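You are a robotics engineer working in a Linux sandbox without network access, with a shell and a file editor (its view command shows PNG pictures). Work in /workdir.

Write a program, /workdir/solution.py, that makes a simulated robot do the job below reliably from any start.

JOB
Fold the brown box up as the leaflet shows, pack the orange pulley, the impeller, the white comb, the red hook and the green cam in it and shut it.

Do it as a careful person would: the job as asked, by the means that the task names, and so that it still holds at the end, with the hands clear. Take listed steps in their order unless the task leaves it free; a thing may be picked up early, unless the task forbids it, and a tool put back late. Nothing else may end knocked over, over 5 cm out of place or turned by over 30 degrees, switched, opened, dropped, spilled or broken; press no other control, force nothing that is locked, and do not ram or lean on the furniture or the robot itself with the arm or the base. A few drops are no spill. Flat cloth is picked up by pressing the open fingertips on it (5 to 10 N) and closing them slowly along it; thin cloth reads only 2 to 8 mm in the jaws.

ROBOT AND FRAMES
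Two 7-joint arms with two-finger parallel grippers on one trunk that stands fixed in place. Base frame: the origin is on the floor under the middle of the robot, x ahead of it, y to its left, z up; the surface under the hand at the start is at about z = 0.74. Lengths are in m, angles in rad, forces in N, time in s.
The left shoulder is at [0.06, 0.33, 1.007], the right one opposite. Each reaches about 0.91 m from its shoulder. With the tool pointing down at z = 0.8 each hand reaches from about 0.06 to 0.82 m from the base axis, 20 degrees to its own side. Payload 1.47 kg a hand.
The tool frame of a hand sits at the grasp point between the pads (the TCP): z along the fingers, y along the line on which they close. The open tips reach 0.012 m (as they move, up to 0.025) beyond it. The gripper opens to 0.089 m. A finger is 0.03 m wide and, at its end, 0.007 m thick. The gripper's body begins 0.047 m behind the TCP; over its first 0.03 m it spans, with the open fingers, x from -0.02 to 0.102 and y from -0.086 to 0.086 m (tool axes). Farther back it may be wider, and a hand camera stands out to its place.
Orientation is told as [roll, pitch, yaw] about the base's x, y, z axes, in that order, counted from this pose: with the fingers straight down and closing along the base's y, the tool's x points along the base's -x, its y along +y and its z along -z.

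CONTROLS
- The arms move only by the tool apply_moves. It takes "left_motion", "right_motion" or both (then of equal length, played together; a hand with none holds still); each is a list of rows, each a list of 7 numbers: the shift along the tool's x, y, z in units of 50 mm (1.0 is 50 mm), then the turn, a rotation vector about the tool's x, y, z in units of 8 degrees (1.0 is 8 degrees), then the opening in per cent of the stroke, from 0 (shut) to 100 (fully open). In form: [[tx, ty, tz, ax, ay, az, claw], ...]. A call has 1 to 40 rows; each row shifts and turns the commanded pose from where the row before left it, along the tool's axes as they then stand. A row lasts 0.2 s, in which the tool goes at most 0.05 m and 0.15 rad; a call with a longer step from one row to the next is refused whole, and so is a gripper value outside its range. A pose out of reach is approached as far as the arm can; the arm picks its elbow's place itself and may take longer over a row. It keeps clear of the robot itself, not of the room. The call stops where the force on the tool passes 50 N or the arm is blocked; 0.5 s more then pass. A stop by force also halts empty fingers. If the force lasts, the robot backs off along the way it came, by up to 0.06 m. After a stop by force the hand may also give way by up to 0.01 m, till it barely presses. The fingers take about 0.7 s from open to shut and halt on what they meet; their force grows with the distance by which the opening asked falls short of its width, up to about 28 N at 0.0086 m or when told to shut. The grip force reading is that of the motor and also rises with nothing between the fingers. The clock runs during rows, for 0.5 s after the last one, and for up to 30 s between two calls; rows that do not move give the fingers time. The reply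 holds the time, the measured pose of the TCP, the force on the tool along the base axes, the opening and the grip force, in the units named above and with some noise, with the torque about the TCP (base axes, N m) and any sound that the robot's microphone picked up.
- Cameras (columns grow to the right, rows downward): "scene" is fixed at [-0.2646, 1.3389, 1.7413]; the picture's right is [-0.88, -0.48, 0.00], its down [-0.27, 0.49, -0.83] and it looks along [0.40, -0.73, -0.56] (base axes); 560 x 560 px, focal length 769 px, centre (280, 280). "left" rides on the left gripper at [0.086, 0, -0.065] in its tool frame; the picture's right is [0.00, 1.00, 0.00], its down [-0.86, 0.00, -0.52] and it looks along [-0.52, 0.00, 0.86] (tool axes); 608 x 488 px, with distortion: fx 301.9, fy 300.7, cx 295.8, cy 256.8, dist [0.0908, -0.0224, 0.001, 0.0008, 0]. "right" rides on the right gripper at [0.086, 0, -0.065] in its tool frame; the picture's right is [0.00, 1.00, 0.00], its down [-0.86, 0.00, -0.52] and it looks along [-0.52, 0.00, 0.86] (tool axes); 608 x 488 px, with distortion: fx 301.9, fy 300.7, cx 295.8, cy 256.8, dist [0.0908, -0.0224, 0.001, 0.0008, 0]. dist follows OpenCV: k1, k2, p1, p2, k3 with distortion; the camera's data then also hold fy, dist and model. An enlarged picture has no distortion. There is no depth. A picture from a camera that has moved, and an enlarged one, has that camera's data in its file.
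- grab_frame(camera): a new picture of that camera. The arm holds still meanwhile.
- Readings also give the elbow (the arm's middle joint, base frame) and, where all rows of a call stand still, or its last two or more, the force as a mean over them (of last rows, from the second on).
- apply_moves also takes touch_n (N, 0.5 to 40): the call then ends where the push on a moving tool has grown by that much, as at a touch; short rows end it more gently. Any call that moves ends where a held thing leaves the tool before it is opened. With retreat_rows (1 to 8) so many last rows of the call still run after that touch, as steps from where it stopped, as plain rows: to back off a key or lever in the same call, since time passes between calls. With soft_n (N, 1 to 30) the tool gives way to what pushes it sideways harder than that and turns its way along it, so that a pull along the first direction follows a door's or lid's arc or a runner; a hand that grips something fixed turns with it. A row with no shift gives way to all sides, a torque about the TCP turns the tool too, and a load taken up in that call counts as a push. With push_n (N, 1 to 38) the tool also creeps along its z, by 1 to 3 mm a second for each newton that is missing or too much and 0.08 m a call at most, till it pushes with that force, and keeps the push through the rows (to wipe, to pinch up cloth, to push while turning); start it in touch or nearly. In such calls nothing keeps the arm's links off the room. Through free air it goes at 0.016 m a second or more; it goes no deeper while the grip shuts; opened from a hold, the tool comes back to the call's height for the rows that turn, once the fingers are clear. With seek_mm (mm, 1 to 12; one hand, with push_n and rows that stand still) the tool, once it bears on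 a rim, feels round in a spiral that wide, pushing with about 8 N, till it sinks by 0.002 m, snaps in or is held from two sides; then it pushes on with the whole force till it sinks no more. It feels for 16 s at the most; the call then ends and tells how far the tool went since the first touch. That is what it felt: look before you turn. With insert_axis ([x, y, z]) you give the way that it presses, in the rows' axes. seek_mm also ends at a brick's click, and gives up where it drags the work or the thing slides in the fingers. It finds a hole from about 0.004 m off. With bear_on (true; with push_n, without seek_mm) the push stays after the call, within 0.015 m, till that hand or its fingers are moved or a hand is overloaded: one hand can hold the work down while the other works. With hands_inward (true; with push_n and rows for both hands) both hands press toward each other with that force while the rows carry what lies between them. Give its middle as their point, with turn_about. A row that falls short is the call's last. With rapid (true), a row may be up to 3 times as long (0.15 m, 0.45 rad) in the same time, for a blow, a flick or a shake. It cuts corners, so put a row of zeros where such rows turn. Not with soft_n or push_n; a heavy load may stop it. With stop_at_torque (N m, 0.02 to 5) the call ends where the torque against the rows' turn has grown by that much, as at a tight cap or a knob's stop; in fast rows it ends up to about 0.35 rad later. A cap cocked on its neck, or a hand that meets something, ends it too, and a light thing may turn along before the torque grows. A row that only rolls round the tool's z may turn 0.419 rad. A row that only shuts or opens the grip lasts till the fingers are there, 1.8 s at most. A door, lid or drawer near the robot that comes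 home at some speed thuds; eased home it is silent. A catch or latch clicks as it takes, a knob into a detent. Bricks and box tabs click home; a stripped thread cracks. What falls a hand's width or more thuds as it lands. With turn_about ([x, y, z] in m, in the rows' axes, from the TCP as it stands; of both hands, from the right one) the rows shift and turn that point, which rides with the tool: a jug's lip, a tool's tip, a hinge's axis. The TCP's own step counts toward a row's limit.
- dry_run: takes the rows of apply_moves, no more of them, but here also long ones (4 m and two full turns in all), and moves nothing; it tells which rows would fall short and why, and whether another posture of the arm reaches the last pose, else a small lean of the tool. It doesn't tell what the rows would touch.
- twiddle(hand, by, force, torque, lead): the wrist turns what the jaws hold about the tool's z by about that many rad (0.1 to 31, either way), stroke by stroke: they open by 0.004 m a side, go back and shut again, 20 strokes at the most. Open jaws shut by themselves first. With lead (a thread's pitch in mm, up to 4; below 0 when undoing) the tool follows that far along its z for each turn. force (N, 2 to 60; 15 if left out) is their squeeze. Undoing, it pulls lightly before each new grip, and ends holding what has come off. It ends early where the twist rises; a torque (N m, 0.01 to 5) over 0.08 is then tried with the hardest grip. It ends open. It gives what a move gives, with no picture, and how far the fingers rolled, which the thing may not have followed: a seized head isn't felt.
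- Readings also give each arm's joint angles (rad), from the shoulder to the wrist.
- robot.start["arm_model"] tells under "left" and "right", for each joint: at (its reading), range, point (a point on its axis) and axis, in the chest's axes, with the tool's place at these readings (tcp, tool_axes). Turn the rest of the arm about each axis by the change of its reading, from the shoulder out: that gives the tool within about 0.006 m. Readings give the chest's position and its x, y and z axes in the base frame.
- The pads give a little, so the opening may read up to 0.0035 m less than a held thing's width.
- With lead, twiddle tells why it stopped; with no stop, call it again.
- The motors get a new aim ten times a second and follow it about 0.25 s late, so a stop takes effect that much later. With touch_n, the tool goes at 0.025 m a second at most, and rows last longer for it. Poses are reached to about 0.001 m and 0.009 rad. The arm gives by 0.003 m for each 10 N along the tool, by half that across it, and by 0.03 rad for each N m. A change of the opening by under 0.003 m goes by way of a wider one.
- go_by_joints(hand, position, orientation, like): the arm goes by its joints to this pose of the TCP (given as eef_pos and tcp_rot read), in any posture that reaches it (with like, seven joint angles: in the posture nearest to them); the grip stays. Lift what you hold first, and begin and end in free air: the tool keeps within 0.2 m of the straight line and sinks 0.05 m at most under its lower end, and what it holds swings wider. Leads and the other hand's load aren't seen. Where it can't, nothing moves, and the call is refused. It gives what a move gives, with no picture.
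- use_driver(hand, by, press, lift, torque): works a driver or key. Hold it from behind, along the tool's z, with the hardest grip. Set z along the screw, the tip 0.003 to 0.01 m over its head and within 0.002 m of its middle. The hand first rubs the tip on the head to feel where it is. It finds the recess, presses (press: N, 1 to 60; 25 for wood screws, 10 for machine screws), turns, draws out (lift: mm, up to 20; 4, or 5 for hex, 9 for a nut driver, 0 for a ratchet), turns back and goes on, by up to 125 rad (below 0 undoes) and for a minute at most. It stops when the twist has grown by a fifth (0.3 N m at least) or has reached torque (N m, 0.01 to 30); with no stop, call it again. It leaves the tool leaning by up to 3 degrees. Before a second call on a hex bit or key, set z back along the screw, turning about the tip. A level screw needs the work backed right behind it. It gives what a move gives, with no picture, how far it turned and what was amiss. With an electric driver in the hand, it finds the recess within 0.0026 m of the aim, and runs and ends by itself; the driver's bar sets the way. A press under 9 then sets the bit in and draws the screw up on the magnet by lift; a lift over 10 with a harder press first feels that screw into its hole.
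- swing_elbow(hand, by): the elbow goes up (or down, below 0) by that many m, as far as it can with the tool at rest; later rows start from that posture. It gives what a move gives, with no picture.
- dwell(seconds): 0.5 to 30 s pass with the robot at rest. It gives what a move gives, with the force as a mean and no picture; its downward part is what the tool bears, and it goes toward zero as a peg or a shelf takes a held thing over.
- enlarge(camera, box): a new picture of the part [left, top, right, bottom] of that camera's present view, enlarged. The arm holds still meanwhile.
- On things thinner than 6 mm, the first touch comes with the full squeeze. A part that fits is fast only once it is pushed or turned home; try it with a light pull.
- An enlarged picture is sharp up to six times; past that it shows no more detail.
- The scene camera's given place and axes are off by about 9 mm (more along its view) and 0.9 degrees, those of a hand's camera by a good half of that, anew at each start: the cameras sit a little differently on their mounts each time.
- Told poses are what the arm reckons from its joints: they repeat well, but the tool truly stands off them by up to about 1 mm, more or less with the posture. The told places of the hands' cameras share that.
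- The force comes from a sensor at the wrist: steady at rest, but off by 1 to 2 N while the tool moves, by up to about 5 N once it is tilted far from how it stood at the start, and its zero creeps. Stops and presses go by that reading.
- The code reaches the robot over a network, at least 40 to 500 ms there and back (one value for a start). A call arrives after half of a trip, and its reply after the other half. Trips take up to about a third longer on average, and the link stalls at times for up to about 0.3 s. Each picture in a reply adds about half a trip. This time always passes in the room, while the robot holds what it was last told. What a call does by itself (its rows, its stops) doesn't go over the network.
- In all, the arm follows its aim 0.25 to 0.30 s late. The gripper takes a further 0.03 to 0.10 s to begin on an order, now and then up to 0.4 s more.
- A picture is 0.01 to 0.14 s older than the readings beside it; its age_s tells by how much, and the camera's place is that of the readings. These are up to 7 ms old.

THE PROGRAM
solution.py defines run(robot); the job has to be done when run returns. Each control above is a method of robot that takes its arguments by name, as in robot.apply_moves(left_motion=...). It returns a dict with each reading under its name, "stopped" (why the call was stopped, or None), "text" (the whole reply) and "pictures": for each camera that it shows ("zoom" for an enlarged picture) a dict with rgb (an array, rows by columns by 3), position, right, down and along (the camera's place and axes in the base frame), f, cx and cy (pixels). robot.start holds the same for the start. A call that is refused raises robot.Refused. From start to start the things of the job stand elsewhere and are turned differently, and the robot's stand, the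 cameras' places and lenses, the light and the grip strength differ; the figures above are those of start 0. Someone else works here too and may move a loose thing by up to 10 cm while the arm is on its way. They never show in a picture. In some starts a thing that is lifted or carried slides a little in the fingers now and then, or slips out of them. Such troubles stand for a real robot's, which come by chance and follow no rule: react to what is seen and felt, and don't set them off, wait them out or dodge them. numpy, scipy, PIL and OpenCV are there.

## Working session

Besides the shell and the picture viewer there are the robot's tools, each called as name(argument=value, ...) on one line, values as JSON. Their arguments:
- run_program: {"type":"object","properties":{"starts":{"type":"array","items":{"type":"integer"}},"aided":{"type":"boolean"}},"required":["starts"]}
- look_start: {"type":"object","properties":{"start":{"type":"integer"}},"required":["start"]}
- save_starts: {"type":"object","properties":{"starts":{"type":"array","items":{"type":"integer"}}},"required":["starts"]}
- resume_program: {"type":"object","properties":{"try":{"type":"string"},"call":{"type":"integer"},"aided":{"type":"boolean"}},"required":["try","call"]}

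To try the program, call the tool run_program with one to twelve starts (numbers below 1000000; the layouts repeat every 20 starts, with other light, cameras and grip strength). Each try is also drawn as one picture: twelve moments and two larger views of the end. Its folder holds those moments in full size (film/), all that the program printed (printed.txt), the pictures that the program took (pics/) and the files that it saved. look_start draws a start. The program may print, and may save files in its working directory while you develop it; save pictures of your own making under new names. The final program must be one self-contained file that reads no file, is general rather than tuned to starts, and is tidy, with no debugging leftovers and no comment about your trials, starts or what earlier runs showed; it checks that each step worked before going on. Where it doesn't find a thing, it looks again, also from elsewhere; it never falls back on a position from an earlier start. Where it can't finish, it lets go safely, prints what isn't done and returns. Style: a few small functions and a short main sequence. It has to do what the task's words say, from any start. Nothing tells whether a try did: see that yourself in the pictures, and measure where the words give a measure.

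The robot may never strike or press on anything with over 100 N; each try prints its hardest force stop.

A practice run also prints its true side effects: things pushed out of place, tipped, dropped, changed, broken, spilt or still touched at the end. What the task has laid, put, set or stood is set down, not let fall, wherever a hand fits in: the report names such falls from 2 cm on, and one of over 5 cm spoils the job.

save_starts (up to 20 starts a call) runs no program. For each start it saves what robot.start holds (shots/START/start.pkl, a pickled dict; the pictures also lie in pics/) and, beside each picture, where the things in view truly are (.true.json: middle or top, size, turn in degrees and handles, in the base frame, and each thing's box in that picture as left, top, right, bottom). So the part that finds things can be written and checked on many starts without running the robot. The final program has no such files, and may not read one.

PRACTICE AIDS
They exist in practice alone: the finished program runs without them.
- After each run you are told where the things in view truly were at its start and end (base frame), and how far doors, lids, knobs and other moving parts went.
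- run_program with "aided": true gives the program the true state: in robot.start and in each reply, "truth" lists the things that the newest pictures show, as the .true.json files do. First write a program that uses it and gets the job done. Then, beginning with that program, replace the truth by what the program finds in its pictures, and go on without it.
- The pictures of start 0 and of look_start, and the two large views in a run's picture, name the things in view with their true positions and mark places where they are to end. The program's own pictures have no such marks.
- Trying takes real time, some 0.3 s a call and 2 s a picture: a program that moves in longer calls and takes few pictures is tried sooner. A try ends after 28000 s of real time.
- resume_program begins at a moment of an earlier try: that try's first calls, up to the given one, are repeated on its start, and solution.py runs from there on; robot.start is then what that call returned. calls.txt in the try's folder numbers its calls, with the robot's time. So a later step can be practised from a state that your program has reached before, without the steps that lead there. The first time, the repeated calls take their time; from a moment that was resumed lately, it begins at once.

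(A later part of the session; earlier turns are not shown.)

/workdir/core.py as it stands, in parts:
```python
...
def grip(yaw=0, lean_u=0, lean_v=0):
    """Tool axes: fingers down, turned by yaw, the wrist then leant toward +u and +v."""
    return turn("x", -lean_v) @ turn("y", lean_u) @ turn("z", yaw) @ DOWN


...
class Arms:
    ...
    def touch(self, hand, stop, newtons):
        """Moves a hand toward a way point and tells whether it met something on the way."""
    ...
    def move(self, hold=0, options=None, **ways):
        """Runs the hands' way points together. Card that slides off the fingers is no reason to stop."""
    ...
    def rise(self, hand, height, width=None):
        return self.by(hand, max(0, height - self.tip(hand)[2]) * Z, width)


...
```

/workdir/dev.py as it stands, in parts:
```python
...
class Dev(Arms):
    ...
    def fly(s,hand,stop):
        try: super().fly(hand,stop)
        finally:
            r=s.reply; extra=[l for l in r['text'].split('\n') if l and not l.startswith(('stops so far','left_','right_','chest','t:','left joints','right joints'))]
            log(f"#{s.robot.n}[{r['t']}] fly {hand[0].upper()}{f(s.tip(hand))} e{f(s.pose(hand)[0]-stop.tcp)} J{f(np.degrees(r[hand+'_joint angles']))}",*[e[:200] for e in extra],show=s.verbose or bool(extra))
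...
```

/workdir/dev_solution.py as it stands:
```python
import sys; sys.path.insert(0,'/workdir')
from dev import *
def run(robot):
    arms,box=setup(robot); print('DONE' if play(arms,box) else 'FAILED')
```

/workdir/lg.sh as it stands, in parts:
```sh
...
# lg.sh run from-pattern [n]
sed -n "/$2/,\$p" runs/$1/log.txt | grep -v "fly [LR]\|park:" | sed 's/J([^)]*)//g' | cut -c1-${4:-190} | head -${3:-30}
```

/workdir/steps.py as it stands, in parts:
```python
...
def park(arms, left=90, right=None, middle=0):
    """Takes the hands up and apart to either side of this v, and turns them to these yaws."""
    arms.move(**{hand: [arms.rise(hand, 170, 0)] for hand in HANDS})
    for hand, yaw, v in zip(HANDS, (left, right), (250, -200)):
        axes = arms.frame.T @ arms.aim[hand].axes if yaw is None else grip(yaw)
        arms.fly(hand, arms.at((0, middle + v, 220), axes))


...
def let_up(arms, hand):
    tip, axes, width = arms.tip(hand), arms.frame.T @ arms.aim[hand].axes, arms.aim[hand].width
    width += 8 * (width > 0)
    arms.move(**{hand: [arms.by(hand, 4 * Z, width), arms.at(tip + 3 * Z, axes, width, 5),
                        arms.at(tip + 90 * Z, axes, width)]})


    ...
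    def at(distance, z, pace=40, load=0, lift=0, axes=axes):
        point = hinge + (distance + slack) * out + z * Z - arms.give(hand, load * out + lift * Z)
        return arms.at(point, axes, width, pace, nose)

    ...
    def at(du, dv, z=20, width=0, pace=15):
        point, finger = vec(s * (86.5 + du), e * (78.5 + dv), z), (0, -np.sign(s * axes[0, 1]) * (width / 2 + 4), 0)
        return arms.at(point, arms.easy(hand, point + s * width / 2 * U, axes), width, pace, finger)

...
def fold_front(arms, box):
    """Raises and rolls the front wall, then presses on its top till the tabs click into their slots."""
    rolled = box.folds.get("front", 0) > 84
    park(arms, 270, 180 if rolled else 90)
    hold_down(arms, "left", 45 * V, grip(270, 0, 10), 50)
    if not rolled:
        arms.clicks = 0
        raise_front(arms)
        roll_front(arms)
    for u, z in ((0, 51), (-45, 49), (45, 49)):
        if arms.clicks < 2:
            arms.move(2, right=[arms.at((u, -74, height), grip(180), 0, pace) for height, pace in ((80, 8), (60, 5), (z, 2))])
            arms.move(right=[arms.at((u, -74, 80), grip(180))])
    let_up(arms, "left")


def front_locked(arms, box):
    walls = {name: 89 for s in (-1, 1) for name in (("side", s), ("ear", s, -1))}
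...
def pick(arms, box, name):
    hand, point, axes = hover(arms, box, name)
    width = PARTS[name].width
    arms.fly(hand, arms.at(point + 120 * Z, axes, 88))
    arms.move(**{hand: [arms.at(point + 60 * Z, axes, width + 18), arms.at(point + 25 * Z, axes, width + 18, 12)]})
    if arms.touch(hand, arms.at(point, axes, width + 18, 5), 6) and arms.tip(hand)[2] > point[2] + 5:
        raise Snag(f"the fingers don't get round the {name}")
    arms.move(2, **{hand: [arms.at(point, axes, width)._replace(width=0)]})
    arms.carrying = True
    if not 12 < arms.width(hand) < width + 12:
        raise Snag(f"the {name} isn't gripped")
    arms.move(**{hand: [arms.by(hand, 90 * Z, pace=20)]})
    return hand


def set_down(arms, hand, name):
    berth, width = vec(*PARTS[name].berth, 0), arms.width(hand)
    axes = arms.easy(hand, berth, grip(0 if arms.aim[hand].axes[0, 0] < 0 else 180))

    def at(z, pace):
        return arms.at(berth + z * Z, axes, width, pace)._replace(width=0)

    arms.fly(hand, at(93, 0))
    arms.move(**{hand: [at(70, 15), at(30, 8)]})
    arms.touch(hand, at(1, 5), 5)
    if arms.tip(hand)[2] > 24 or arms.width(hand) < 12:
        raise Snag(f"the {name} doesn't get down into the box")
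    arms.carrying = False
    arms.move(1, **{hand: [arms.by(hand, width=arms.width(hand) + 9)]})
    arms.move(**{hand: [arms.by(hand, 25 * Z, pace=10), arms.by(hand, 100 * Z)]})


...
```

```bash
cd /workdir && sed -n '/STEP 11/,$p' runs/070_start16/log.txt | grep -E "FIT|PARTS|set_down:40[67]|SNAG|pick:39[04]" | sed 's/J([^)]*)//g' | cut -c1-150 | head -24; python3 - <<'E'
import re,glob
for d in sorted(glob.glob('runs/06[1-6]_*')+glob.glob('runs/070_*')):
    try: L=open(d+'/log.txt').read().split('\n')
    except: continue
    step=None; last=None; lastfn=set(); out=[]
    for l in L:
        if l.startswith('STEP'): step=l.split()[1]
        m=re.match(r'#\d+\[([\d.]+)\] (\w+)',l)
        if m: lastfn.add(m.group(2)); t=m.group(1)
        m=re.match(r'   FIT #(\d+) ([\d.]+) \[\s*([-\d.]+)\s+([-\d.]+)\s+([-\d.]+)',l)
        if m and float(m.group(2))>.85:
            p=[float(m.group(i)) for i in (3,4,5)]
            if last and (abs(p[0]-last[0])+abs(p[1]-last[1])>9 or abs(p[2]-last[2])>3) and not lastfn&{'drag_blank','drag_tray'}: out.append((step,m.group(1),t,last,p))
            last=p; lastfn=set()
    parts=[l[:90] for l in L if 'seek_part' in l or "isn't gripped" in l or "get round" in l]
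    print(d,'last step',step,out,parts[:2])
E
```

```text
   PARTS #348 hookm3(1 1 -4) combm2(0 -0 0) camm1(2 -2 -24)
#352[944.6] pick:390 R(188.6 -98.0 5.4) e(0 1 -0) F(0 0 -1) w50.6 
#353[946.4] pick:394 R(188.6 -98.2 95.5) e(0 1 -0) F(0 0 -1) w50.6 
#355[954.7] set_down:406 R(-52.8 -18.0 29.0) e(-1 -1 -1) F(0 0 -1) w50.6 
#356[956.8] set_down:407 R(-53.3 -17.0 7.4) e(0 0 0) F(0 1 -1) w49.9  stopped in row 6 (right hand): the force on the tool changed by as much as was a
   FIT #363 1.00 [504.9  52.9   0.4]  | true (0 1 1) 0 0 bw38 lbe86 llw94 lf64 rbe85 rlw97 rs89 wt80
   PARTS #363 hookm2(-1 -2 0) camm1(0 -2 4)
   PARTS #369 combm1(-1 -0 0) camm3(1 -3 -23)
#373[988.0] pick:390 R(255.3 -198.0 6.6) e(-0 -1 -0) F(-0 0 -1) w22.4 
#374[989.8] pick:394 R(255.3 -197.9 97.1) e(-0 -1 0) F(-0 0 -1) w22.4 
#376[998.3] set_down:406 R(-40.5 35.3 29.8) e(-1 0 -0) F(0 0 -1) w22.4 
#377[1000.1] set_down:407 R(-40.1 35.6 15.1) e(0 0 0) F(0 0 -1) w22.4  stopped in row 5 (right hand): the force on the tool changed by as much as was 
   FIT #384 0.13 [516.2  35.3   5.6]  | true (-47 37 1) -8 0 bw36 lbe86 llw94 lf64 rbe85 rlw97 rs89 wt80
   FIT #384 0.91 [458.   88.6  -7.9]  | true (-0 1 1) -8 0 bw36 lbe86 llw94 lf64 rbe85 rlw97 rs89 wt80
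   PARTS #384 hookm2(-3 -0 3) combm2(0 -1 -2) camm1(-2 -2 18)
   PARTS #390 pulleym0(-2 0 31) impellerm1(-3 0 1)
#394[1029.2] pick:390 R(78.7 -226.6 2.6) e(-1 -0 -0) F(-0 0 -1) w40.0 
#395[1031.0] pick:394 R(79.2 -227.0 93.3) e(-0 -1 0) F(0 0 -1) w40.0 
#397[1034.8] set_down:406 R(46.6 -21.2 30.0) e(-0 -0 -0) F(-0 0 -1) w40.0 
#398[1036.4] set_down:407 R(46.9 -21.4 20.0) e(0 0 0) F(0 0 -1) w40.0  stopped in row 4 (right hand): the force on the tool changed by as much as was 
   FIT #405 0.89 [457.7  88.7  -7.8]  | true (0 1 1) -8 0 bw36 lbe86 llw94 ls89 lf64 rbe85 rlw97 wt80
   PARTS #405 hookm2(0 -2 -5) combm2(0 -1 0) pulleym2(0 -2 32)
   PARTS #411 camm0(-2 -1 18)
#415[1070.3] pick:390 L(270.5 -11.4 6.6) e(-0 -0 -1) F(0 0 -0) w32.6 
runs/061_start10 last step 14 [] []
runs/062_start0 last step 1 [] []
runs/062_start16 last step 6 [('1', '26', '53.1', [469.1, 121.9, 17.3], [499.4, 170.6, 0.7])] []
runs/062_start19 last step 13 [('1', '26', '52.9', [439.4, 176.8, 5.3], [413.3, 183.9, 1.9]), ('7', '153', '400.6', [409.7, 184.9, 0.9], [408.5, 72.8, 0.4])] ["SNAG 13 pack the parts the fingers don't get round the white comb []"]
runs/062_start4 last step 6 [('1', '26', '54.2', [387.6, 153.0, -24.0], [385.3, 176.5, -6.4]), ('1', '40', '80.4', [385.3, 176.5, -6.4], [381.2, 179.0, -2.4])] []
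runs/062_start6 last step 13 [('1', '27', '56.6', [405.6, 38.9, -25.8], [414.4, 166.1, -0.5]), ('1', '41', '79.5', [414.4, 166.1, -0.5], [405.9, 177.4, -0.2]), ('7', '155', '401.2', [406.6, 176.8, -0.2], [407.4, 42.7, -0.2])] ["SNAG 13 pack the parts the fingers don't get round the impeller []"]
runs/062_start9 last step 14 [('1', '26', '51.4', [364.5, 45.8, -5.2], [403.1, 163.9, -0.1]), ('1', '40', '74.7', [403.1, 163.9, -0.1], [404.9, 177.6, 0.1]), ('7', '156', '385.3', [404.2, 177.8, -0.1], [404.0, 54.0, -0.2])] []
runs/063_start4 last step None [] []
runs/064_start4 last step None [] []
runs/065_start4 last step None [] []
runs/066_start0 last step 12 [] []
runs/066_start13 last step 5 [] []
runs/066_start16 last step 5 [] []
runs/066_start19 last step 12 [] []
runs/066_start6 last step 12 [] []
runs/066_start9 last step 12 [] []
runs/070_start1 last step 7 [] []
runs/070_start13 last step 5 [] []
runs/070_start16 last step 12 [('11', '384', '1010.1', [504.9, 52.9, 0.4], [458.0, 88.6, -7.9])] []
runs/070_start2 last step 12 [] []
runs/070_start3 last step 1 [] []
runs/070_start5 last step 1 [] []
runs/070_start7 last step 12 [] []
runs/070_start8 last step 12 [('11', '341', '769.3', [455.5, 82.6, 0.0], [425.1, 113.3, -1.9])] []
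```

```bash
cd /workdir && python3 - <<'E'
s=open('steps.py').read()
s=s.replace("arms.rise(hand, 170, 0)","arms.rise(hand, 200, 0)")
s=s.replace("arms.move(**{hand: [arms.by(hand, 90 * Z, pace=20)]})\n    return hand","arms.move(**{hand: [arms.by(hand, 120 * Z, pace=20)]})\n    return hand")
s=s.replace("    arms.fly(hand, at(93, 0))\n    arms.move(**{hand: [at(70, 15), at(30, 8)]})","    arms.fly(hand, at(125, 0))\n    arms.move(**{hand: [at(70, 20), at(30, 8)]})")
old=s[s.index("    for u, z in ((0, 51), (-45, 49), (45, 49)):"):s.index("    let_up(arms, \"left\")\n\n\ndef front_locked")]
new='''    for u in (0, -45, 45):
        if arms.clicks < 2:
            arms.move(right=[arms.at((u, -74, 80), grip(180), 0, 8)])
            arms.touch("right", arms.at((u, -74, 48), grip(180), 0, 3), 18)
            arms.move(right=[arms.at((u, -74, 80), grip(180))])
'''
s=s.replace(old,new)
open('steps.py','w').write(s)
E
cp dev_solution.py solution.py; nproc
```

```text
2
```

run_program(starts=[21,23,24,25,31,33,35,37], aided=true)

```text
start 21: the program ran to its end; ended at 850 s after 382 calls; force stops 0; side effects: none; picture: runs/074_start21/film.png
truly, at the start (base frame, m): brown box middle [0.345, 0.199, 0.741], turned 8.0 degrees; orange pulley middle [0.404, -0.043, 0.748], turned -136.0 degrees; brown box inside top [0.345, 0.201, 0.743], turned 8.0 degrees; impeller middle [0.588, -0.104, 0.748], turned -6.0 degrees; white comb middle [0.282, -0.175, 0.748], turned -176.0 degrees; red hook middle [0.35, -0.123, 0.748], turned 75.0 degrees; green cam middle [0.511, -0.055, 0.748], turned 49.0 degrees; yellow plug middle [0.434, -0.226, 0.745], turned -90.0 degrees; brown box right side middle [0.457, 0.215, 0.741], turned to -0.0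 degrees (shut 90.0, open 0.0); brown box right front ear middle [0.472, 0.109, 0.741], turned to -0.0 degrees (shut 90.0, open 0.0); yellow plug middle [0.434, -0.274, 0.745], turned -90.0 degrees; brown box front wall middle [0.36, 0.092, 0.741], turned to -0.0 degrees (shut 90.0, open 0.0); brown box wall top middle [0.365, 0.062, 0.741], turned to -0.0 degrees (shut 90.0, open 0.0); yellow lead middle [0.324, -0.25, 0.743]; brown box inner wall middle [0.369, 0.033, 0.741], turned to -0.0 degrees (shut 90.0, open 0.0); brown box right back ear middle [0.442, 0.322, 0.741], turned to 0.0 degrees (shut 90.0, open 0.0)
truly, at the end (base frame, m): brown box back wall middle [0.377, 0.199, 0.768], turned to 88.9 degrees (shut 90.0, open 0.0); brown box wall top middle [0.375, 0.038, 0.795], turned to 83.5 degrees (shut 90.0, open 0.0); brown box lid middle [0.376, 0.123, 0.791], turned to 93.6 degrees (shut 90.0, open 0.0); brown box front wall middle [0.375, 0.035, 0.768], turned to 89.5 degrees (shut 90.0, open 0.0); brown box inner wall middle [0.375, 0.042, 0.769], turned to 95.7 degrees (shut 90.0, open 0.0); brown box left lid wing middle [0.296, 0.121, 0.771], turned to 97.0 degrees (shut 90.0, open 0.0); brown box right lid wing middle [0.456, 0.119, 0.771], turned to 95.4 degrees (shut 90.0, open 0.0); brown box left side middle [0.289, 0.117, 0.768], turned to 89.6 degrees (shut 90.0, open 0.0); brown box right side middle [0.463, 0.116, 0.768], turned to 89.6 degrees (shut 90.0, open 0.0); yellow plug middle [0.434, -0.226, 0.745], turned -90.0 degrees; yellow lead middle [0.324, -0.25, 0.743]; yellow plug middle [0.434, -0.274, 0.745], turned -90.0 degrees; red plug middle [0.434, -0.341, 0.745], turned -90.0 degrees; red lead middle [0.325, -0.365, 0.743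]; red plug middle [0.434, -0.389, 0.745], turned -90.0 degrees; box leaflet middle [0.746, 0.146, 0.873], turned -96.0 degrees
truly, parts that move: brown box right side turns from 90 (shut) to 0 (open) degrees: -0 at the start, -0 to 144.2 on the way, 89.6 at the end; brown box right front ear turns from 90 (shut) to 0 (open) degrees: -0 at the start, -21.7 to 150.6 on the way, 89.6 at the end; brown box front wall turns from 90 (shut) to 0 (open) degrees: -0 at the start, -0 to 91.4 on the way, 89.5 at the end; brown box wall top turns from 90 (shut) to 0 (open) degrees: -0 at the start, -0.3 to 97.4 on the way, 83.5 at the end; brown box inner wall turns from 90 (shut) to 0 (open) degrees: -0 at the start, -0 to 109.3 on the way, 95.7 at the end; brown box right back ear turns from 90 (shut) to 0 (open) degrees: 0 at the start, -21.7 to 152.9 on the way, 89.5 at the end; brown box back wall turns from 90 (shut) to 0 (open) degrees: -0 at the start, -1.1 to 91 on the way, 88.9 at the end; brown box right lid wing turns from 90 (shut) to 0 (open) degrees: 0 at the start, 0 to 164.9 on the way, 95.4 at the end
#236[599.5] pick:392 R(-26.2 -236.8 121.1) e(0 0 0) F(-0 -0 0) J(50 -16 -14 147 -5 49 -123) stopped in row 6 (right hand): the held thing left the tool; the commanded pose is now the measured one
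SNAG #236 a move was cut short ['pick:392']
CHECK FAILED 11 pack the five parts #332 ['white comb', 'orange pulley', 'green cam', 'impeller']
DONE

start 23: the program ran to its end; ended at 833 s after 370 calls; force stops 0; side effects: none; picture: runs/074_start23/film.png
truly, at the start (base frame, m): brown box middle [0.453, 0.187, 0.741], turned -35.0 degrees; orange pulley middle [0.31, -0.036, 0.748], turned 169.0 degrees; brown box inside top [0.454, 0.189, 0.743], turned -35.0 degrees; impeller middle [0.592, -0.048, 0.748], turned -154.0 degrees; white comb middle [0.404, -0.088, 0.748], turned -32.0 degrees; red hook middle [0.522, -0.156, 0.748], turned -174.0 degrees; green cam middle [0.616, 0.067, 0.748], turned 45.0 degrees; brown box back wall middle [0.514, 0.276, 0.741], turned to -0.0 degrees (shut 90.0, open 0.0); brown box left back ear middle [0.421, 0.34, 0.741], turned to 0.0 degrees (shut 90.0, open 0.0); brown box left side middle [0.36, 0.251, 0.741], turned to -0.0 degrees (shut 90.0, open 0.0); brown box lid middle [0.573, 0.361, 0.741], turned to 0.0 degrees (shut 90.0, open 0.0); brown box right back ear middle [0.607, 0.212, 0.741], turned to 0.0 degrees (shut 90.0, open 0.0); brown box left lid wing middle [0.49, 0.422, 0.741], turned to 0.0 degrees (shut 90.0, open 0.0); brown box right side middle [0.546, 0.123, 0.741], turned to -0.0 degrees (shut 90.0, open 0.0); brown box front wall middle [0.391, 0.098, 0.741], turned to -0.0 degrees (shut 90.0, open 0.0); brown box left front ear middle [0.299, 0.163, 0.741], turned to -0.0 degrees (shut 90.0, open 0.0)
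truly, at the end (base frame, m): brown box back wall middle [0.405, 0.17, 0.768], turned to 89.0 degrees (shut 90.0, open 0.0); brown box wall top middle [0.404, 0.009, 0.795], turned to 83.0 degrees (shut 90.0, open 0.0); brown box lid middle [0.404, 0.093, 0.791], turned to 93.5 degrees (shut 90.0, open 0.0); brown box front wall middle [0.404, 0.006, 0.768], turned to 89.5 degrees (shut 90.0, open 0.0); brown box inner wall middle [0.404, 0.013, 0.769], turned to 96.1 degrees (shut 90.0, open 0.0); brown box lid flap middle [0.404, 0.017, 0.766], turned to 86.5 degrees (shut 90.0, open 0.0); brown box left lid wing middle [0.324, 0.092, 0.771], turned to 95.5 degrees (shut 90.0, open 0.0); brown box right lid wing middle [0.485, 0.09, 0.771], turned to 94.6 degrees (shut 90.0, open 0.0); yellow plug middle [0.484, -0.226, 0.745], turned -90.0 degrees; yellow lead middle [0.374, -0.25, 0.743]; brown box left side middle [0.318, 0.088, 0.768], turned to 89.6 degrees (shut 90.0, open 0.0); brown box right side middle [0.491, 0.087, 0.768], turned to 89.6 degrees (shut 90.0, open 0.0); yellow plug middle [0.484, -0.274, 0.745], turned -90.0 degrees; red plug middle [0.484, -0.341, 0.745], turned -90.0 degrees; red lead middle [0.375, -0.365, 0.743]; box leaflet middle [0.797, 0.164, 0.873], turned -92.0 degrees
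truly, parts that move: brown box back wall turns from 90 (shut) to 0 (open) degrees: -0 at the start, -0.9 to 90.9 on the way, 89 at the end; brown box left back ear turns from 90 (shut) to 0 (open) degrees: 0 at the start, -22.8 to 154.9 on the way, 89.5 at the end; brown box left side turns from 90 (shut) to 0 (open) degrees: -0 at the start, -0 to 144.6 on the way, 89.6 at the end; brown box lid turns from 90 (shut) to 0 (open) degrees: 0 at the start, -0.1 to 93.5 on the way, 93.5 at the end; brown box right back ear turns from 90 (shut) to 0 (open) degrees: 0 at the start, -23.3 to 154.8 on the way, 89.5 at the end; brown box left lid wing turns from 90 (shut) to 0 (open) degrees: 0 at the start, 0 to 165.9 on the way, 95.5 at the end; brown box right side turns from 90 (shut) to 0 (open) degrees: -0 at the start, -0 to 144.8 on the way, 89.6 at the end; brown box front wall turns from 90 (shut) to 0 (open) degrees: -0 at the start, -0 to 91.4 on the way, 89.5 at the end
DONE

start 24: the program ran to its end; ended at 912 s after 351 calls; force stops 0; side effects: none; picture: runs/074_start24/film.png
truly, at the start (base frame, m): brown box middle [0.388, 0.153, 0.741], turned -24.0 degrees; orange pulley middle [0.287, -0.236, 0.748], turned 78.0 degrees; brown box inside top [0.389, 0.155, 0.743], turned -24.0 degrees; impeller middle [0.541, -0.004, 0.748], turned -26.0 degrees; white comb middle [0.275, -0.16, 0.748], turned -78.0 degrees; red hook middle [0.582, 0.122, 0.748], turned 131.0 degrees; green cam middle [0.356, -0.126, 0.748], turned 105.0 degrees; yellow plug middle [0.434, -0.276, 0.745], turned -90.0 degrees; brown box back wall middle [0.432, 0.252, 0.741], turned to -0.0 degrees (shut 90.0, open 0.0); yellow plug middle [0.434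, -0.324, 0.745], turned -90.0 degrees; yellow lead middle [0.324, -0.3, 0.743]; brown box left back ear middle [0.328, 0.297, 0.741], turned to 0.0 degrees (shut 90.0, open 0.0); brown box left side middle [0.285, 0.199, 0.741], turned to -0.0 degrees (shut 90.0, open 0.0); brown box right back ear middle [0.535, 0.206, 0.741], turned to 0.0 degrees (shut 90.0, open 0.0); brown box right side middle [0.491, 0.107, 0.741], turned to -0.0 degrees (shut 90.0, open 0.0); brown box right front ear middle [0.448, 0.009, 0.741], turned to -0.0 degrees (shut 90.0, open 0.0)
truly, at the end (base frame, m): brown box middle [0.377, 0.054, 0.741], turned 0.0 degrees; brown box back wall middle [0.378, 0.136, 0.768], turned to 89.2 degrees (shut 90.0, open 0.0); brown box wall top middle [0.377, -0.024, 0.795], turned to 83.8 degrees (shut 90.0, open 0.0); brown box lid middle [0.377, 0.06, 0.791], turned to 93.1 degrees (shut 90.0, open 0.0); brown box front wall middle [0.377, -0.028, 0.768], turned to 89.5 degrees (shut 90.0, open 0.0); brown box inner wall middle [0.377, -0.021, 0.769], turned to 95.4 degrees (shut 90.0, open 0.0); brown box left lid wing middle [0.297, 0.058, 0.771], turned to 95.9 degrees (shut 90.0, open 0.0); brown box right lid wing middle [0.458, 0.057, 0.771], turned to 94.8 degrees (shut 90.0, open 0.0); yellow plug middle [0.434, -0.276, 0.745], turned -90.0 degrees; brown box left side middle [0.291, 0.055, 0.768], turned to 89.5 degrees (shut 90.0, open 0.0); brown box right side middle [0.464, 0.054, 0.768], turned to 89.5 degrees (shut 90.0, open 0.0); yellow lead middle [0.324, -0.3, 0.743]; yellow plug middle [0.434, -0.324, 0.745], turned -90.0 degrees; red plug middle [0.434, -0.391, 0.745], turned -90.0 degrees; red lead middle [0.325, -0.415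, 0.743]; red plug middle [0.434, -0.439, 0.745], turned -90.0 degrees
truly, parts that move: brown box back wall turns from 90 (shut) to 0 (open) degrees: -0 at the start, -0.9 to 90.9 on the way, 89.2 at the end; brown box left back ear turns from 90 (shut) to 0 (open) degrees: 0 at the start, -27.9 to 155 on the way, 89.6 at the end; brown box left side turns from 90 (shut) to 0 (open) degrees: -0 at the start, -0 to 146.8 on the way, 89.5 at the end; brown box right back ear turns from 90 (shut) to 0 (open) degrees: 0 at the start, -24.3 to 152.8 on the way, 89.6 at the end; brown box right side turns from 90 (shut) to 0 (open) degrees: -0 at the start, -0 to 145.2 on the way, 89.5 at the end; brown box right front ear turns from 90 (shut) to 0 (open) degrees: -0 at the start, -24.4 to 151.1 on the way, 89.6 at the end; brown box lid turns from 90 (shut) to 0 (open) degrees: 0 at the start, -0.2 to 93.1 on the way, 93.1 at the end; brown box front wall turns from 90 (shut) to 0 (open) degrees: -0 at the start, -0 to 91.9 on the way, 89.5 at the end
DONE

start 25: the program ran to its end; ended at 858 s after 373 calls; force stops 0; side effects: none; picture: runs/074_start25/film.png
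truly, at the start (base frame, m): brown box middle [0.384, 0.047, 0.741], turned 15.0 degrees; orange pulley middle [0.296, -0.266, 0.748], turned 58.0 degrees; brown box inside top [0.383, 0.049, 0.743], turned 15.0 degrees; impeller middle [0.511, -0.22, 0.748], turned -35.0 degrees; white comb middle [0.424, -0.206, 0.748], turned -9.0 degrees; red hook middle [0.627, -0.237, 0.748], turned 1.0 degrees; green cam middle [0.597, -0.087, 0.748], turned 41.0 degrees; yellow plug middle [0.484, -0.326, 0.745], turned -90.0 degrees; yellow plug middle [0.484, -0.374, 0.745], turned -90.0 degrees; yellow lead middle [0.374, -0.35, 0.743]; brown box right side middle [0.493, 0.076, 0.741], turned to -0.0 degrees (shut 90.0, open 0.0); red plug middle [0.484, -0.441, 0.745], turned -90.0 degrees; brown box right front ear middle [0.521, -0.027, 0.741], turned to -0.0 degrees (shut 90.0, open 0.0); brown box front wall middle [0.412, -0.057, 0.741], turned to -0.0 degrees (shut 90.0, open 0.0); brown box wall top middle [0.419, -0.086, 0.741], turned to -0.0 degrees (shut 90.0, open 0.0); brown box right back ear middle [0.465, 0.18, 0.741], turned to 0.0 degrees (shut 90.0, open 0.0)
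truly, at the end (base frame, m): brown box middle [0.408, 0.056, 0.741], turned 0.0 degrees; brown box back wall middle [0.408, 0.138, 0.768], turned to 88.8 degrees (shut 90.0, open 0.0); brown box wall top middle [0.408, -0.023, 0.795], turned to 83.4 degrees (shut 90.0, open 0.0); brown box lid middle [0.408, 0.062, 0.791], turned to 93.6 degrees (shut 90.0, open 0.0); brown box front wall middle [0.408, -0.026, 0.768], turned to 89.5 degrees (shut 90.0, open 0.0); brown box inner wall middle [0.408, -0.019, 0.769], turned to 95.8 degrees (shut 90.0, open 0.0); brown box lid flap middle [0.408, -0.015, 0.766], turned to 86.3 degrees (shut 90.0, open 0.0); brown box left lid wing middle [0.328, 0.059, 0.771], turned to 94.6 degrees (shut 90.0, open 0.0); brown box right lid wing middle [0.488, 0.059, 0.771], turned to 95.0 degrees (shut 90.0, open 0.0); brown box left side middle [0.321, 0.056, 0.768], turned to 89.6 degrees (shut 90.0, open 0.0); brown box right side middle [0.495, 0.056, 0.768], turned to 89.6 degrees (shut 90.0, open 0.0); yellow plug middle [0.484, -0.326, 0.745], turned -90.0 degrees; yellow lead middle [0.374, -0.35, 0.743]; yellow plug middle [0.484, -0.374, 0.745], turned -90.0 degrees; red lead middle [0.375, -0.465, 0.743]; red plug middle [0.484, -0.489, 0.745], turned -90.0 degrees
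truly, parts that move: brown box right side turns from 90 (shut) to 0 (open) degrees: -0 at the start, -0 to 144.8 on the way, 89.6 at the end; brown box right front ear turns from 90 (shut) to 0 (open) degrees: -0 at the start, -23.5 to 152.5 on the way, 89.6 at the end; brown box front wall turns from 90 (shut) to 0 (open) degrees: -0 at the start, -0 to 92.2 on the way, 89.5 at the end; brown box wall top turns from 90 (shut) to 0 (open) degrees: -0 at the start, -0.3 to 97.8 on the way, 83.4 at the end; brown box right back ear turns from 90 (shut) to 0 (open) degrees: 0 at the start, -23.4 to 152.3 on the way, 89.5 at the end; brown box inner wall turns from 90 (shut) to 0 (open) degrees: -0 at the start, -0 to 108.1 on the way, 95.8 at the end; brown box back wall turns from 90 (shut) to 0 (open) degrees: -0 at the start, -1.2 to 91.1 on the way, 88.8 at the end; brown box left side turns from 90 (shut) to 0 (open) degrees: -0 at the start, -0 to 145.2 on the way, 89.6 at the end
SNAG #255 the white comb isn't gripped ['pick:391']
CHECK FAILED 11 pack the five parts #330 ['red hook', 'orange pulley', 'green cam', 'impeller']
#343[791.4] set_down:404 R(-41.3 35.4 49.6) e(0 0 0) F(-1 -1 -1) J(24 24 32 117 -18 44 -114) stopped in row 8 (right hand): the held thing left the tool; the commanded pose is now the measured one
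SNAG #343 a move was cut short ['set_down:404']
DONE

start 31: the program ran to its end; ended at 959 s after 388 calls; force stops 0; side effects: none; picture: runs/074_start31/film.png
truly, at the start (base frame, m): brown box middle [0.378, 0.123, 0.741], turned 18.0 degrees; orange pulley middle [0.272, -0.216, 0.748], turned 7.0 degrees; brown box inside top [0.377, 0.125, 0.743], turned 18.0 degrees; impeller middle [0.281, -0.107, 0.748], turned 86.0 degrees; white comb middle [0.341, -0.178, 0.748], turned 94.0 degrees; red hook middle [0.46, -0.224, 0.748], turned 79.0 degrees; green cam middle [0.47, -0.122, 0.748], turned 6.0 degrees; yellow plug middle [0.434, -0.324, 0.745], turned -90.0 degrees; yellow plug middle [0.434, -0.276, 0.745], turned -90.0 degrees; red plug middle [0.434, -0.391, 0.745], turned -90.0 degrees; red plug middle [0.434, -0.439, 0.745], turned -90.0 degrees; yellow lead middle [0.324, -0.3, 0.743]; red lead middle [0.325, -0.415, 0.743]; brown box right side middle [0.486, 0.158, 0.741], turned to -0.0 degrees (shut 90.0, open 0.0); brown box right front ear middle [0.518, 0.055, 0.741], turned to -0.0 degrees (shut 90.0, open 0.0); brown box front wall middle [0.411, 0.02, 0.741], turned to -0.0 degrees (shut 90.0, open 0.0)
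truly, at the end (base frame, m): brown box back wall middle [0.377, 0.138, 0.768], turned to 88.7 degrees (shut 90.0, open 0.0); brown box wall top middle [0.377, -0.023, 0.795], turned to 82.0 degrees (shut 90.0, open 0.0); brown box lid middle [0.377, 0.062, 0.791], turned to 93.8 degrees (shut 90.0, open 0.0); brown box front wall middle [0.377, -0.026, 0.768], turned to 89.5 degrees (shut 90.0, open 0.0); brown box inner wall middle [0.377, -0.019, 0.769], turned to 97.1 degrees (shut 90.0, open 0.0); brown box left lid wing middle [0.297, 0.06, 0.771], turned to 95.7 degrees (shut 90.0, open 0.0); brown box right lid wing middle [0.458, 0.06, 0.771], turned to 93.9 degrees (shut 90.0, open 0.0); yellow plug middle [0.434, -0.276, 0.745], turned -90.0 degrees; brown box left side middle [0.291, 0.056, 0.768], turned to 89.6 degrees (shut 90.0, open 0.0); brown box right side middle [0.464, 0.056, 0.768], turned to 89.6 degrees (shut 90.0, open 0.0); yellow lead middle [0.324, -0.3, 0.743]; yellow plug middle [0.434, -0.324, 0.745], turned -90.0 degrees; red plug middle [0.434, -0.391, 0.745], turned -90.0 degrees; red lead middle [0.325, -0.415, 0.743]; red plug middle [0.434, -0.439, 0.745], turned -90.0 degrees; box leaflet middle [0.727, 0.046, 0.873], turned -97.0 degrees
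truly, parts that move: brown box right side turns from 90 (shut) to 0 (open) degrees: -0 at the start, -0 to 145.7 on the way, 89.6 at the end; brown box right front ear turns from 90 (shut) to 0 (open) degrees: -0 at the start, -25.8 to 151 on the way, 89.6 at the end; brown box front wall turns from 90 (shut) to 0 (open) degrees: -0 at the start, -0 to 91.2 on the way, 89.5 at the end; brown box right back ear turns from 90 (shut) to 0 (open) degrees: 0 at the start, -25.8 to 152.6 on the way, 89.5 at the end; brown box back wall turns from 90 (shut) to 0 (open) degrees: -0 at the start, -1 to 90.8 on the way, 88.7 at the end; brown box wall top turns from 90 (shut) to 0 (open) degrees: -0 at the start, -0.4 to 97.1 on the way, 82 at the end; brown box inner wall turns from 90 (shut) to 0 (open) degrees: -0 at the start, -0 to 108.5 on the way, 97.1 at the end; brown box left side turns from 90 (shut) to 0 (open) degrees: -0 at the start, -0 to 146.2 on the way, 89.6 at the end
#232[655.2] pick:392 R(81.5 -278.8 121.4) e(0 0 0) F(-1 -0 -0) J(43 -5 -27 137 -3 48 -153) stopped in row 6 (right hand): the held thing left the tool; the commanded pose is now the measured one
SNAG #232 a move was cut short ['pick:392']
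SNAG #248 the fingers don't get round the white comb ['pick:387']
#268[727.8] set_down:404 R(47.3 -19.7 29.0) e(0 0 0) F(-0 1 0) J(19 25 27 118 -17 40 -123) stopped in row 8 (right hand): the held thing left the tool; the commanded pose is now the measured one
SNAG #268 a move was cut short ['set_down:404']
CHECK FAILED 11 pack the five parts #323 ['orange pulley', 'green cam', 'impeller']
DONE

start 33: the program ran to its end; ended at 851 s after 353 calls; force stops 0; side effects: none; picture: runs/074_start33/film.png
truly, at the start (base frame, m): brown box middle [0.464, 0.165, 0.741], turned 27.0 degrees; orange pulley middle [0.598, -0.103, 0.748], turned 83.0 degrees; brown box inside top [0.463, 0.167, 0.743], turned 27.0 degrees; impeller middle [0.382, -0.068, 0.748], turned 102.0 degrees; white comb middle [0.715, 0.048, 0.748], turned 169.0 degrees; red hook middle [0.512, -0.07, 0.748], turned -165.0 degrees; green cam middle [0.431, -0.175, 0.748], turned 177.0 degrees; yellow lead middle [0.424, -0.3, 0.743]; yellow plug middle [0.534, -0.276, 0.745], turned -90.0 degrees; brown box back wall middle [0.414, 0.261, 0.741], turned to -0.0 degrees (shut 90.0, open 0.0); brown box right side middle [0.565, 0.217, 0.741], turned to -0.0 degrees (shut 90.0, open 0.0); yellow plug middle [0.534, -0.324, 0.745], turned -90.0 degrees; brown box left side middle [0.363, 0.113, 0.741], turned to -0.0 degrees (shut 90.0, open 0.0); brown box right back ear middle [0.515, 0.312, 0.741], turned to 0.0 degrees (shut 90.0, open 0.0); brown box front wall middle [0.513, 0.069, 0.741], turned to -0.0 degrees (shut 90.0, open 0.0); brown box left back ear middle [0.314, 0.209, 0.741], turned to 0.0 degrees (shut 90.0, open 0.0)
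truly, at the end (base frame, m): brown box middle [0.454, 0.055, 0.741], turned 0.0 degrees; brown box back wall middle [0.454, 0.137, 0.768], turned to 90.0 degrees (shut 90.0, open 0.0); brown box wall top middle [0.454, -0.024, 0.795], turned to 82.9 degrees (shut 90.0, open 0.0); brown box lid middle [0.454, 0.06, 0.791], turned to 92.5 degrees (shut 90.0, open 0.0); brown box front wall middle [0.454, -0.027, 0.768], turned to 89.5 degrees (shut 90.0, open 0.0); brown box inner wall middle [0.454, -0.02, 0.769], turned to 96.3 degrees (shut 90.0, open 0.0); brown box right lid wing middle [0.534, 0.058, 0.771], turned to 96.4 degrees (shut 90.0, open 0.0); brown box left lid wing middle [0.374, 0.057, 0.771], turned to 95.6 degrees (shut 90.0, open 0.0); brown box right side middle [0.541, 0.055, 0.768], turned to 89.5 degrees (shut 90.0, open 0.0); brown box left side middle [0.367, 0.055, 0.768], turned to 89.5 degrees (shut 90.0, open 0.0); yellow plug middle [0.534, -0.276, 0.745], turned -90.0 degrees; yellow lead middle [0.424, -0.3, 0.743]; yellow plug middle [0.534, -0.324, 0.745], turned -90.0 degrees; red plug middle [0.534, -0.391, 0.745], turned -90.0 degrees; red lead middle [0.425, -0.415, 0.743]; red plug middle [0.534, -0.439, 0.745], turned -90.0 degrees
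truly, parts that move: brown box back wall turns from 90 (shut) to 0 (open) degrees: -0 at the start, -0.9 to 91 on the way, 90 at the end; brown box right side turns from 90 (shut) to 0 (open) degrees: -0 at the start, -0 to 145.1 on the way, 89.5 at the end; brown box left side turns from 90 (shut) to 0 (open) degrees: -0 at the start, -0 to 146.1 on the way, 89.5 at the end; brown box right back ear turns from 90 (shut) to 0 (open) degrees: 0 at the start, -24.3 to 152.9 on the way, 89.6 at the end; brown box front wall turns from 90 (shut) to 0 (open) degrees: -0 at the start, -0 to 91.2 on the way, 89.5 at the end; brown box left back ear turns from 90 (shut) to 0 (open) degrees: 0 at the start, -27.2 to 153.5 on the way, 89.6 at the end; brown box wall top turns from 90 (shut) to 0 (open) degrees: -0 at the start, -0.5 to 97 on the way, 82.9 at the end; brown box lid turns from 90 (shut) to 0 (open) degrees: -0 at the start, -0.3 to 92.5 on the way, 92.5 at the end
DONE

start 35: the program ran to its end; ended at 907 s after 351 calls; force stops 0; side effects: none; picture: runs/074_start35/film.png
truly, at the start (base frame, m): brown box middle [0.429, 0.127, 0.741], turned 30.0 degrees; orange pulley middle [0.463, -0.165, 0.748], turned 146.0 degrees; brown box inside top [0.428, 0.129, 0.743], turned 30.0 degrees; impeller middle [0.67, -0.076, 0.748], turned -18.0 degrees; white comb middle [0.633, -0.15, 0.748], turned 113.0 degrees; red hook middle [0.38, -0.111, 0.748], turned -6.0 degrees; green cam middle [0.677, 0.068, 0.748], turned -29.0 degrees; yellow lead middle [0.424, -0.3, 0.743]; brown box back wall middle [0.374, 0.221, 0.741], turned to -0.0 degrees (shut 90.0, open 0.0); brown box right side middle [0.527, 0.184, 0.741], turned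 to -0.0 degrees (shut 90.0, open 0.0); brown box right back ear middle [0.472, 0.277, 0.741], turned to 0.0 degrees (shut 90.0, open 0.0); yellow plug middle [0.534, -0.276, 0.745], turned -90.0 degrees; yellow plug middle [0.534, -0.324, 0.745], turned -90.0 degrees; brown box left side middle [0.331, 0.07, 0.741], turned to 0.0 degrees (shut 90.0, open 0.0); brown box left back ear middle [0.277, 0.163, 0.741], turned to 0.0 degrees (shut 90.0, open 0.0); brown box front wall middle [0.484, 0.034, 0.741], turned to -0.0 degrees (shut 90.0, open 0.0)
truly, at the end (base frame, m): brown box back wall middle [0.46, 0.138, 0.768], turned to 89.0 degrees (shut 90.0, open 0.0); brown box wall top middle [0.461, -0.023, 0.795], turned to 82.6 degrees (shut 90.0, open 0.0); brown box lid middle [0.46, 0.062, 0.791], turned to 93.4 degrees (shut 90.0, open 0.0); brown box front wall middle [0.461, -0.026, 0.768], turned to 89.5 degrees (shut 90.0, open 0.0); brown box inner wall middle [0.461, -0.019, 0.769], turned to 96.6 degrees (shut 90.0, open 0.0); brown box left lid wing middle [0.38, 0.058, 0.771], turned to 95.4 degrees (shut 90.0, open 0.0); brown box right lid wing middle [0.54, 0.06, 0.771], turned to 96.3 degrees (shut 90.0, open 0.0); brown box left side middle [0.374, 0.055, 0.768], turned to 89.6 degrees (shut 90.0, open 0.0); yellow plug middle [0.534, -0.276, 0.745], turned -90.0 degrees; brown box right side middle [0.547, 0.056, 0.768], turned to 89.6 degrees (shut 90.0, open 0.0); yellow lead middle [0.424, -0.3, 0.743]; yellow plug middle [0.534, -0.324, 0.745], turned -90.0 degrees; red plug middle [0.534, -0.391, 0.745], turned -90.0 degrees; red lead middle [0.425, -0.415, 0.743]; red plug middle [0.534, -0.439, 0.745], turned -90.0 degrees; box leaflet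 middle [0.837, 0.049, 0.873], turned -87.0 degrees
truly, parts that move: brown box back wall turns from 90 (shut) to 0 (open) degrees: -0 at the start, -1.1 to 90.8 on the way, 89 at the end; brown box right side turns from 90 (shut) to 0 (open) degrees: -0 at the start, -0 to 144.6 on the way, 89.6 at the end; brown box right back ear turns from 90 (shut) to 0 (open) degrees: 0 at the start, -22.7 to 151.6 on the way, 89.6 at the end; brown box left side turns from 90 (shut) to 0 (open) degrees: 0 at the start, 0 to 146 on the way, 89.6 at the end; brown box left back ear turns from 90 (shut) to 0 (open) degrees: 0 at the start, -26.8 to 154.6 on the way, 89.6 at the end; brown box front wall turns from 90 (shut) to 0 (open) degrees: -0 at the start, -0 to 91.7 on the way, 89.5 at the end; brown box left front ear turns from 90 (shut) to 0 (open) degrees: -0 at the start, -26.9 to 152.8 on the way, 89.6 at the end; brown box lid turns from 90 (shut) to 0 (open) degrees: 0 at the start, -0.3 to 93.4 on the way, 93.4 at the end
DONE

start 37: the program ran to its end; ended at 939 s after 413 calls; force stops 0; side effects: none; picture: runs/074_start37/film.png
truly, at the start (base frame, m): brown box middle [0.333, 0.153, 0.741], turned 7.0 degrees; orange pulley middle [0.263, -0.148, 0.748], turned -100.0 degrees; brown box inside top [0.333, 0.154, 0.743], turned 7.0 degrees; impeller middle [0.36, -0.155, 0.748], turned -105.0 degrees; white comb middle [0.594, -0.063, 0.748], turned 89.0 degrees; red hook middle [0.526, -0.02, 0.748], turned -10.0 degrees; green cam middle [0.589, 0.069, 0.748], turned -61.0 degrees; yellow plug middle [0.434, -0.226, 0.745], turned -90.0 degrees; yellow plug middle [0.434, -0.274, 0.745], turned -90.0 degrees; red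 plug middle [0.434, -0.341, 0.745], turned -90.0 degrees; yellow lead middle [0.324, -0.25, 0.743]; red plug middle [0.434, -0.389, 0.745], turned -90.0 degrees; red lead middle [0.325, -0.365, 0.743]; brown box right side middle [0.446, 0.167, 0.741], turned to -0.0 degrees (shut 90.0, open 0.0); brown box inner wall middle [0.354, -0.014, 0.741], turned to -0.0 degrees (shut 90.0, open 0.0); brown box right back ear middle [0.432, 0.273, 0.741], turned to 0.0 degrees (shut 90.0, open 0.0)
truly, at the end (base frame, m): brown box middle [0.377, 0.114, 0.741], turned 0.0 degrees; brown box back wall middle [0.378, 0.196, 0.768], turned to 88.9 degrees (shut 90.0, open 0.0); brown box wall top middle [0.377, 0.035, 0.795], turned to 82.8 degrees (shut 90.0, open 0.0); brown box lid middle [0.377, 0.12, 0.791], turned to 93.6 degrees (shut 90.0, open 0.0); brown box front wall middle [0.377, 0.032, 0.768], turned to 89.5 degrees (shut 90.0, open 0.0); brown box inner wall middle [0.377, 0.039, 0.769], turned to 96.4 degrees (shut 90.0, open 0.0); brown box left lid wing middle [0.297, 0.118, 0.771], turned to 95.3 degrees (shut 90.0, open 0.0); brown box right lid wing middle [0.457, 0.117, 0.771], turned to 95.1 degrees (shut 90.0, open 0.0); brown box left side middle [0.291, 0.114, 0.768], turned to 89.6 degrees (shut 90.0, open 0.0); brown box right side middle [0.464, 0.114, 0.768], turned to 89.6 degrees (shut 90.0, open 0.0); yellow plug middle [0.434, -0.226, 0.745], turned -90.0 degrees; yellow lead middle [0.324, -0.25, 0.743]; yellow plug middle [0.434, -0.274, 0.745], turned -90.0 degrees; red plug middle [0.434, -0.341, 0.745], turned -90.0 degrees; red lead middle [0.325, -0.365, 0.743]; box leaflet middle [0.759, 0.229, 0.873], turned -85.0 degrees
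truly, parts that move: brown box right side turns from 90 (shut) to 0 (open) degrees: -0 at the start, -0 to 145.1 on the way, 89.6 at the end; brown box inner wall turns from 90 (shut) to 0 (open) degrees: -0 at the start, -0 to 109.8 on the way, 96.4 at the end; brown box right back ear turns from 90 (shut) to 0 (open) degrees: 0 at the start, -24.3 to 153.4 on the way, 89.5 at the end; brown box right front ear turns from 90 (shut) to 0 (open) degrees: -0 at the start, -24.3 to 151.7 on the way, 89.6 at the end; brown box back wall turns from 90 (shut) to 0 (open) degrees: -0 at the start, -0.9 to 91 on the way, 88.9 at the end; brown box front wall turns from 90 (shut) to 0 (open) degrees: -0 at the start, -0 to 90.9 on the way, 89.5 at the end; brown box right lid wing turns from 90 (shut) to 0 (open) degrees: 0 at the start, 0 to 163.9 on the way, 95.1 at the end; brown box wall top turns from 90 (shut) to 0 (open) degrees: -0 at the start, -0.4 to 97.2 on the way, 82.8 at the end
#265[673.2] fly R(216 -170 123) e(256 -205 -2) J(4 31 29 92 -16 61 -51) heard: thud stopped (right hand): the held thing left the tool; the commanded pose is now the measured one
SNAG #265 a move was cut short ['set_down:403', 'fly:31', 'fly:181']
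SNAG #282 the orange pulley isn't gripped ['pick:391']
CHECK FAILED 11 pack the five parts #336 ['red hook', 'green cam', 'impeller']
DONE
```

```bash
cd /workdir; cp core.py old/core8.py; cp steps.py old/steps8.py; cp vision.py old/vision8.py
show(){ sed -n "/^#$2\[/,\$p" runs/$1/log.txt | grep -v "fly [LR].*J([^)]*)$\|park:\|look:\|hover:" | sed 's/J([^)]*)//g; s/the commanded pose.*//; s/the force on the tool changed by as much as was asked/touch/' | cut -c1-170 | head -$3; }
echo == 21; show 074_start21 231 16; echo ..; show 074_start21 331 22 | tail -20; echo == 25; show 074_start25 252 10; echo ..; show 074_start25 337 16
```

```text
== 21
..
CHECK FAILED 11 pack the five parts #332 ['white comb', 'orange pulley', 'green cam', 'impeller']
   PARTS #338 hookm5(-1 0 17)
   PARTS #344 hookm4(2 -0 -4) pulleym3(6 8 29)
#346[775.1] pick:385 R(-82.2 -221.0 27.8) e(-0 0 -0) F(-0 0 -0) w68.4 
#347[776.8] pick:386 R(-82.9 -221.4 2.6) e(-1 -0 -1) F(-0 0 -0) w68.4 
#348[778.6] pick:388 R(-82.4 -221.1 3.5) e(-0 0 1) F(-0 0 -0) w49.7 
#349[780.6] pick:392 R(-83.1 -221.4 123.2) e(-1 -0 0) F(-0 0 -0) w49.7 
#351[785.3] set_down:404 R(-52.8 -17.8 30.1) e(-1 -1 0) F(-0 0 -0) w49.7 
#352[787.4] set_down:405 R(-52.3 -17.9 4.0) e(0 0 0) F(-0 0 1) w49.7  stopped in row 6 (right hand): touch; 
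#353[788.6] set_down:409 R(-52.4 -17.9 5.4) e(0 0 0) F(-0 0 -0) w58.0 
#354[790.4] set_down:410 R(-52.0 -17.4 106.0) e(0 1 1) F(-0 0 0) w58.4 
   FIT #359 1.00 [375.9 113.6  -0.2]  | true (-1 0 1) 0 0 bw38 lbe85 llw98 lf63 rbe85 rlw96 rs89 wt83
   PARTS #359 hookm3(-3 -2 16) combm2(1 -0 -1) pulleym2(0 -1 -45) camm2(1 0 6) impellerm1(1 -0 20)
   FIT #364 1.00 [376.1 113.7  -0.2]  | true (-1 0 1) 0 0 bw38 lbe85 llw98 lf63 rbe85 rlw96 rs89 wt83
   PARTS #364 hookm4(-3 -3 16) combm2(1 0 -1) pulleym2(1 -2 0) camm2(1 1 12) impellerm1(0 0 22)
STEP 12 #364 t803 shut the lid
#368[816.4] shut_lid:434 L(-0.2 322.6 66.3) e(-0 0 -0) F(-0 -0 0) w60.1  R(-0.4 -113.1 33.1) e(-0 1 -1) F(0 0 -0) 
#369[820.4] shut_lid:436 L(0.6 72.1 73.2) e(1 1 -0) F(0 3 1) w60.5  R(-0.9 -97.9 33.0) e(-1 -1 -1) F(-0 -3 -0) 
#370[822.3] shut_lid:438 L(-0.1 54.7 59.0) e(-0 0 -1) F(-0 3 0) w61.2 
#371[826.7] shut_lid:439 R(-0.6 -87.0 59.8) e(-0 0 -0) F(0 -2 -0) 
== 25
#253[642.2] pick:385 R(18.0 -258.6 27.6) e(-0 -1 -0) F(-0 -1 -0) w40.5 
#254[643.8] pick:386 R(17.8 -257.7 2.8) e(-0 0 -0) F(-0 -1 -0) w40.5 
#255[645.0] pick:388 R(17.4 -257.8 3.7) e(-1 -0 -0) F(-0 -1 -0) 
SNAG #255 the white comb isn't gripped ['pick:391']
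#256[648.6] let_go:24 L(-0.2 359.2 340.6) e(-1 -1 0) F(0 0 -0) 
#257[652.2] let_go:24 R(18.0 -318.1 124.3) e(-0 -0 1) F(-0 -0 -0) 
   FIT #262 1.00 [404.6  52.1   0.2]  | true (0 -0 1) 0 0 bw38 lbe86 llw95 ls89 lf63 rbe85 rlw95 wt83
   PARTS #262 hookm1(-3 0 -1)
   PARTS #268 combm3(-1 1 1) pulleym1(-0 1 32)
#270[671.7] pick:385 R(-109.9 -316.3 33.4) e(0 0 0) F(-0 -0 -0) w59.9 
..
#338[782.9] pick:385 R(-49.6 -184.5 27.9) e(0 0 -0) F(-0 -1 0) w40.0 
#339[784.5] pick:386 R(-49.8 -184.6 2.8) e(-0 0 -0) F(-0 -1 -0) w40.0 
#340[785.7] pick:388 R(-49.8 -184.7 2.6) e(-0 -0 -0) F(-0 -1 0) w21.9 
#341[787.5] pick:392 R(-49.9 -184.8 122.5) e(-0 -0 -1) F(-0 -1 -0) w21.9 
#343[791.4] set_down:404 R(-41.3 35.4 49.6) e(0 0 0) F(-1 -1 -1)  stopped in row 8 (right hand): the held thing left the tool; 
SNAG #343 a move was cut short ['set_down:404']
#344[795.0] let_go:24 L(-0.3 359.4 340.5) e(-1 0 1) F(0 -0 -0) 
#345[798.6] let_go:24 R(-40.5 -25.4 170.2) e(1 -1 1) F(-0 -1 0) 
   FIT #350 1.00 [404.3  52.4   0.2]  | true (1 -0 1) 0 0 bw38 lbe86 llw95 ls89 lf63 rbe85 rlw95 wt83
   PARTS #350 hookm1(-2 0 -1) combm1(-1 0 0) pulleym1(0 -1 14) camm1(-1 -0 -7) impellerm1(-1 1 28)
   FIT #355 1.00 [404.4  52.8   0.2]  | true (1 -1 1) 0 0 bw38 lbe86 llw95 ls89 lf63 rbe85 rlw95 wt83
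   PARTS #355 hookm1(-2 0 -1) combm1(0 0 0) pulleym1(0 -1 14) camm1(-0 0 -6) impellerm1(-1 1 24)
STEP 12 #355 t811 shut the lid
#359[824.3] shut_lid:434 L(0.7 321.8 67.0) e(1 -1 0) F(2 -1 -1) w60.5  R(-0.6 -113.5 33.0) e(-1 0 -1) F(-0 -0 0) 
#360[828.3] shut_lid:436 L(-1.0 72.0 73.5) e(-1 1 -0) F(3 2 0) w60.8  R(-0.1 -98.7 33.0) e(-0 -2 -1) F(-0 -3 1) 
#361[830.1] shut_lid:438 L(-1.2 54.6 59.6) e(-1 0 -0) F(0 3 0) w60.8 
```

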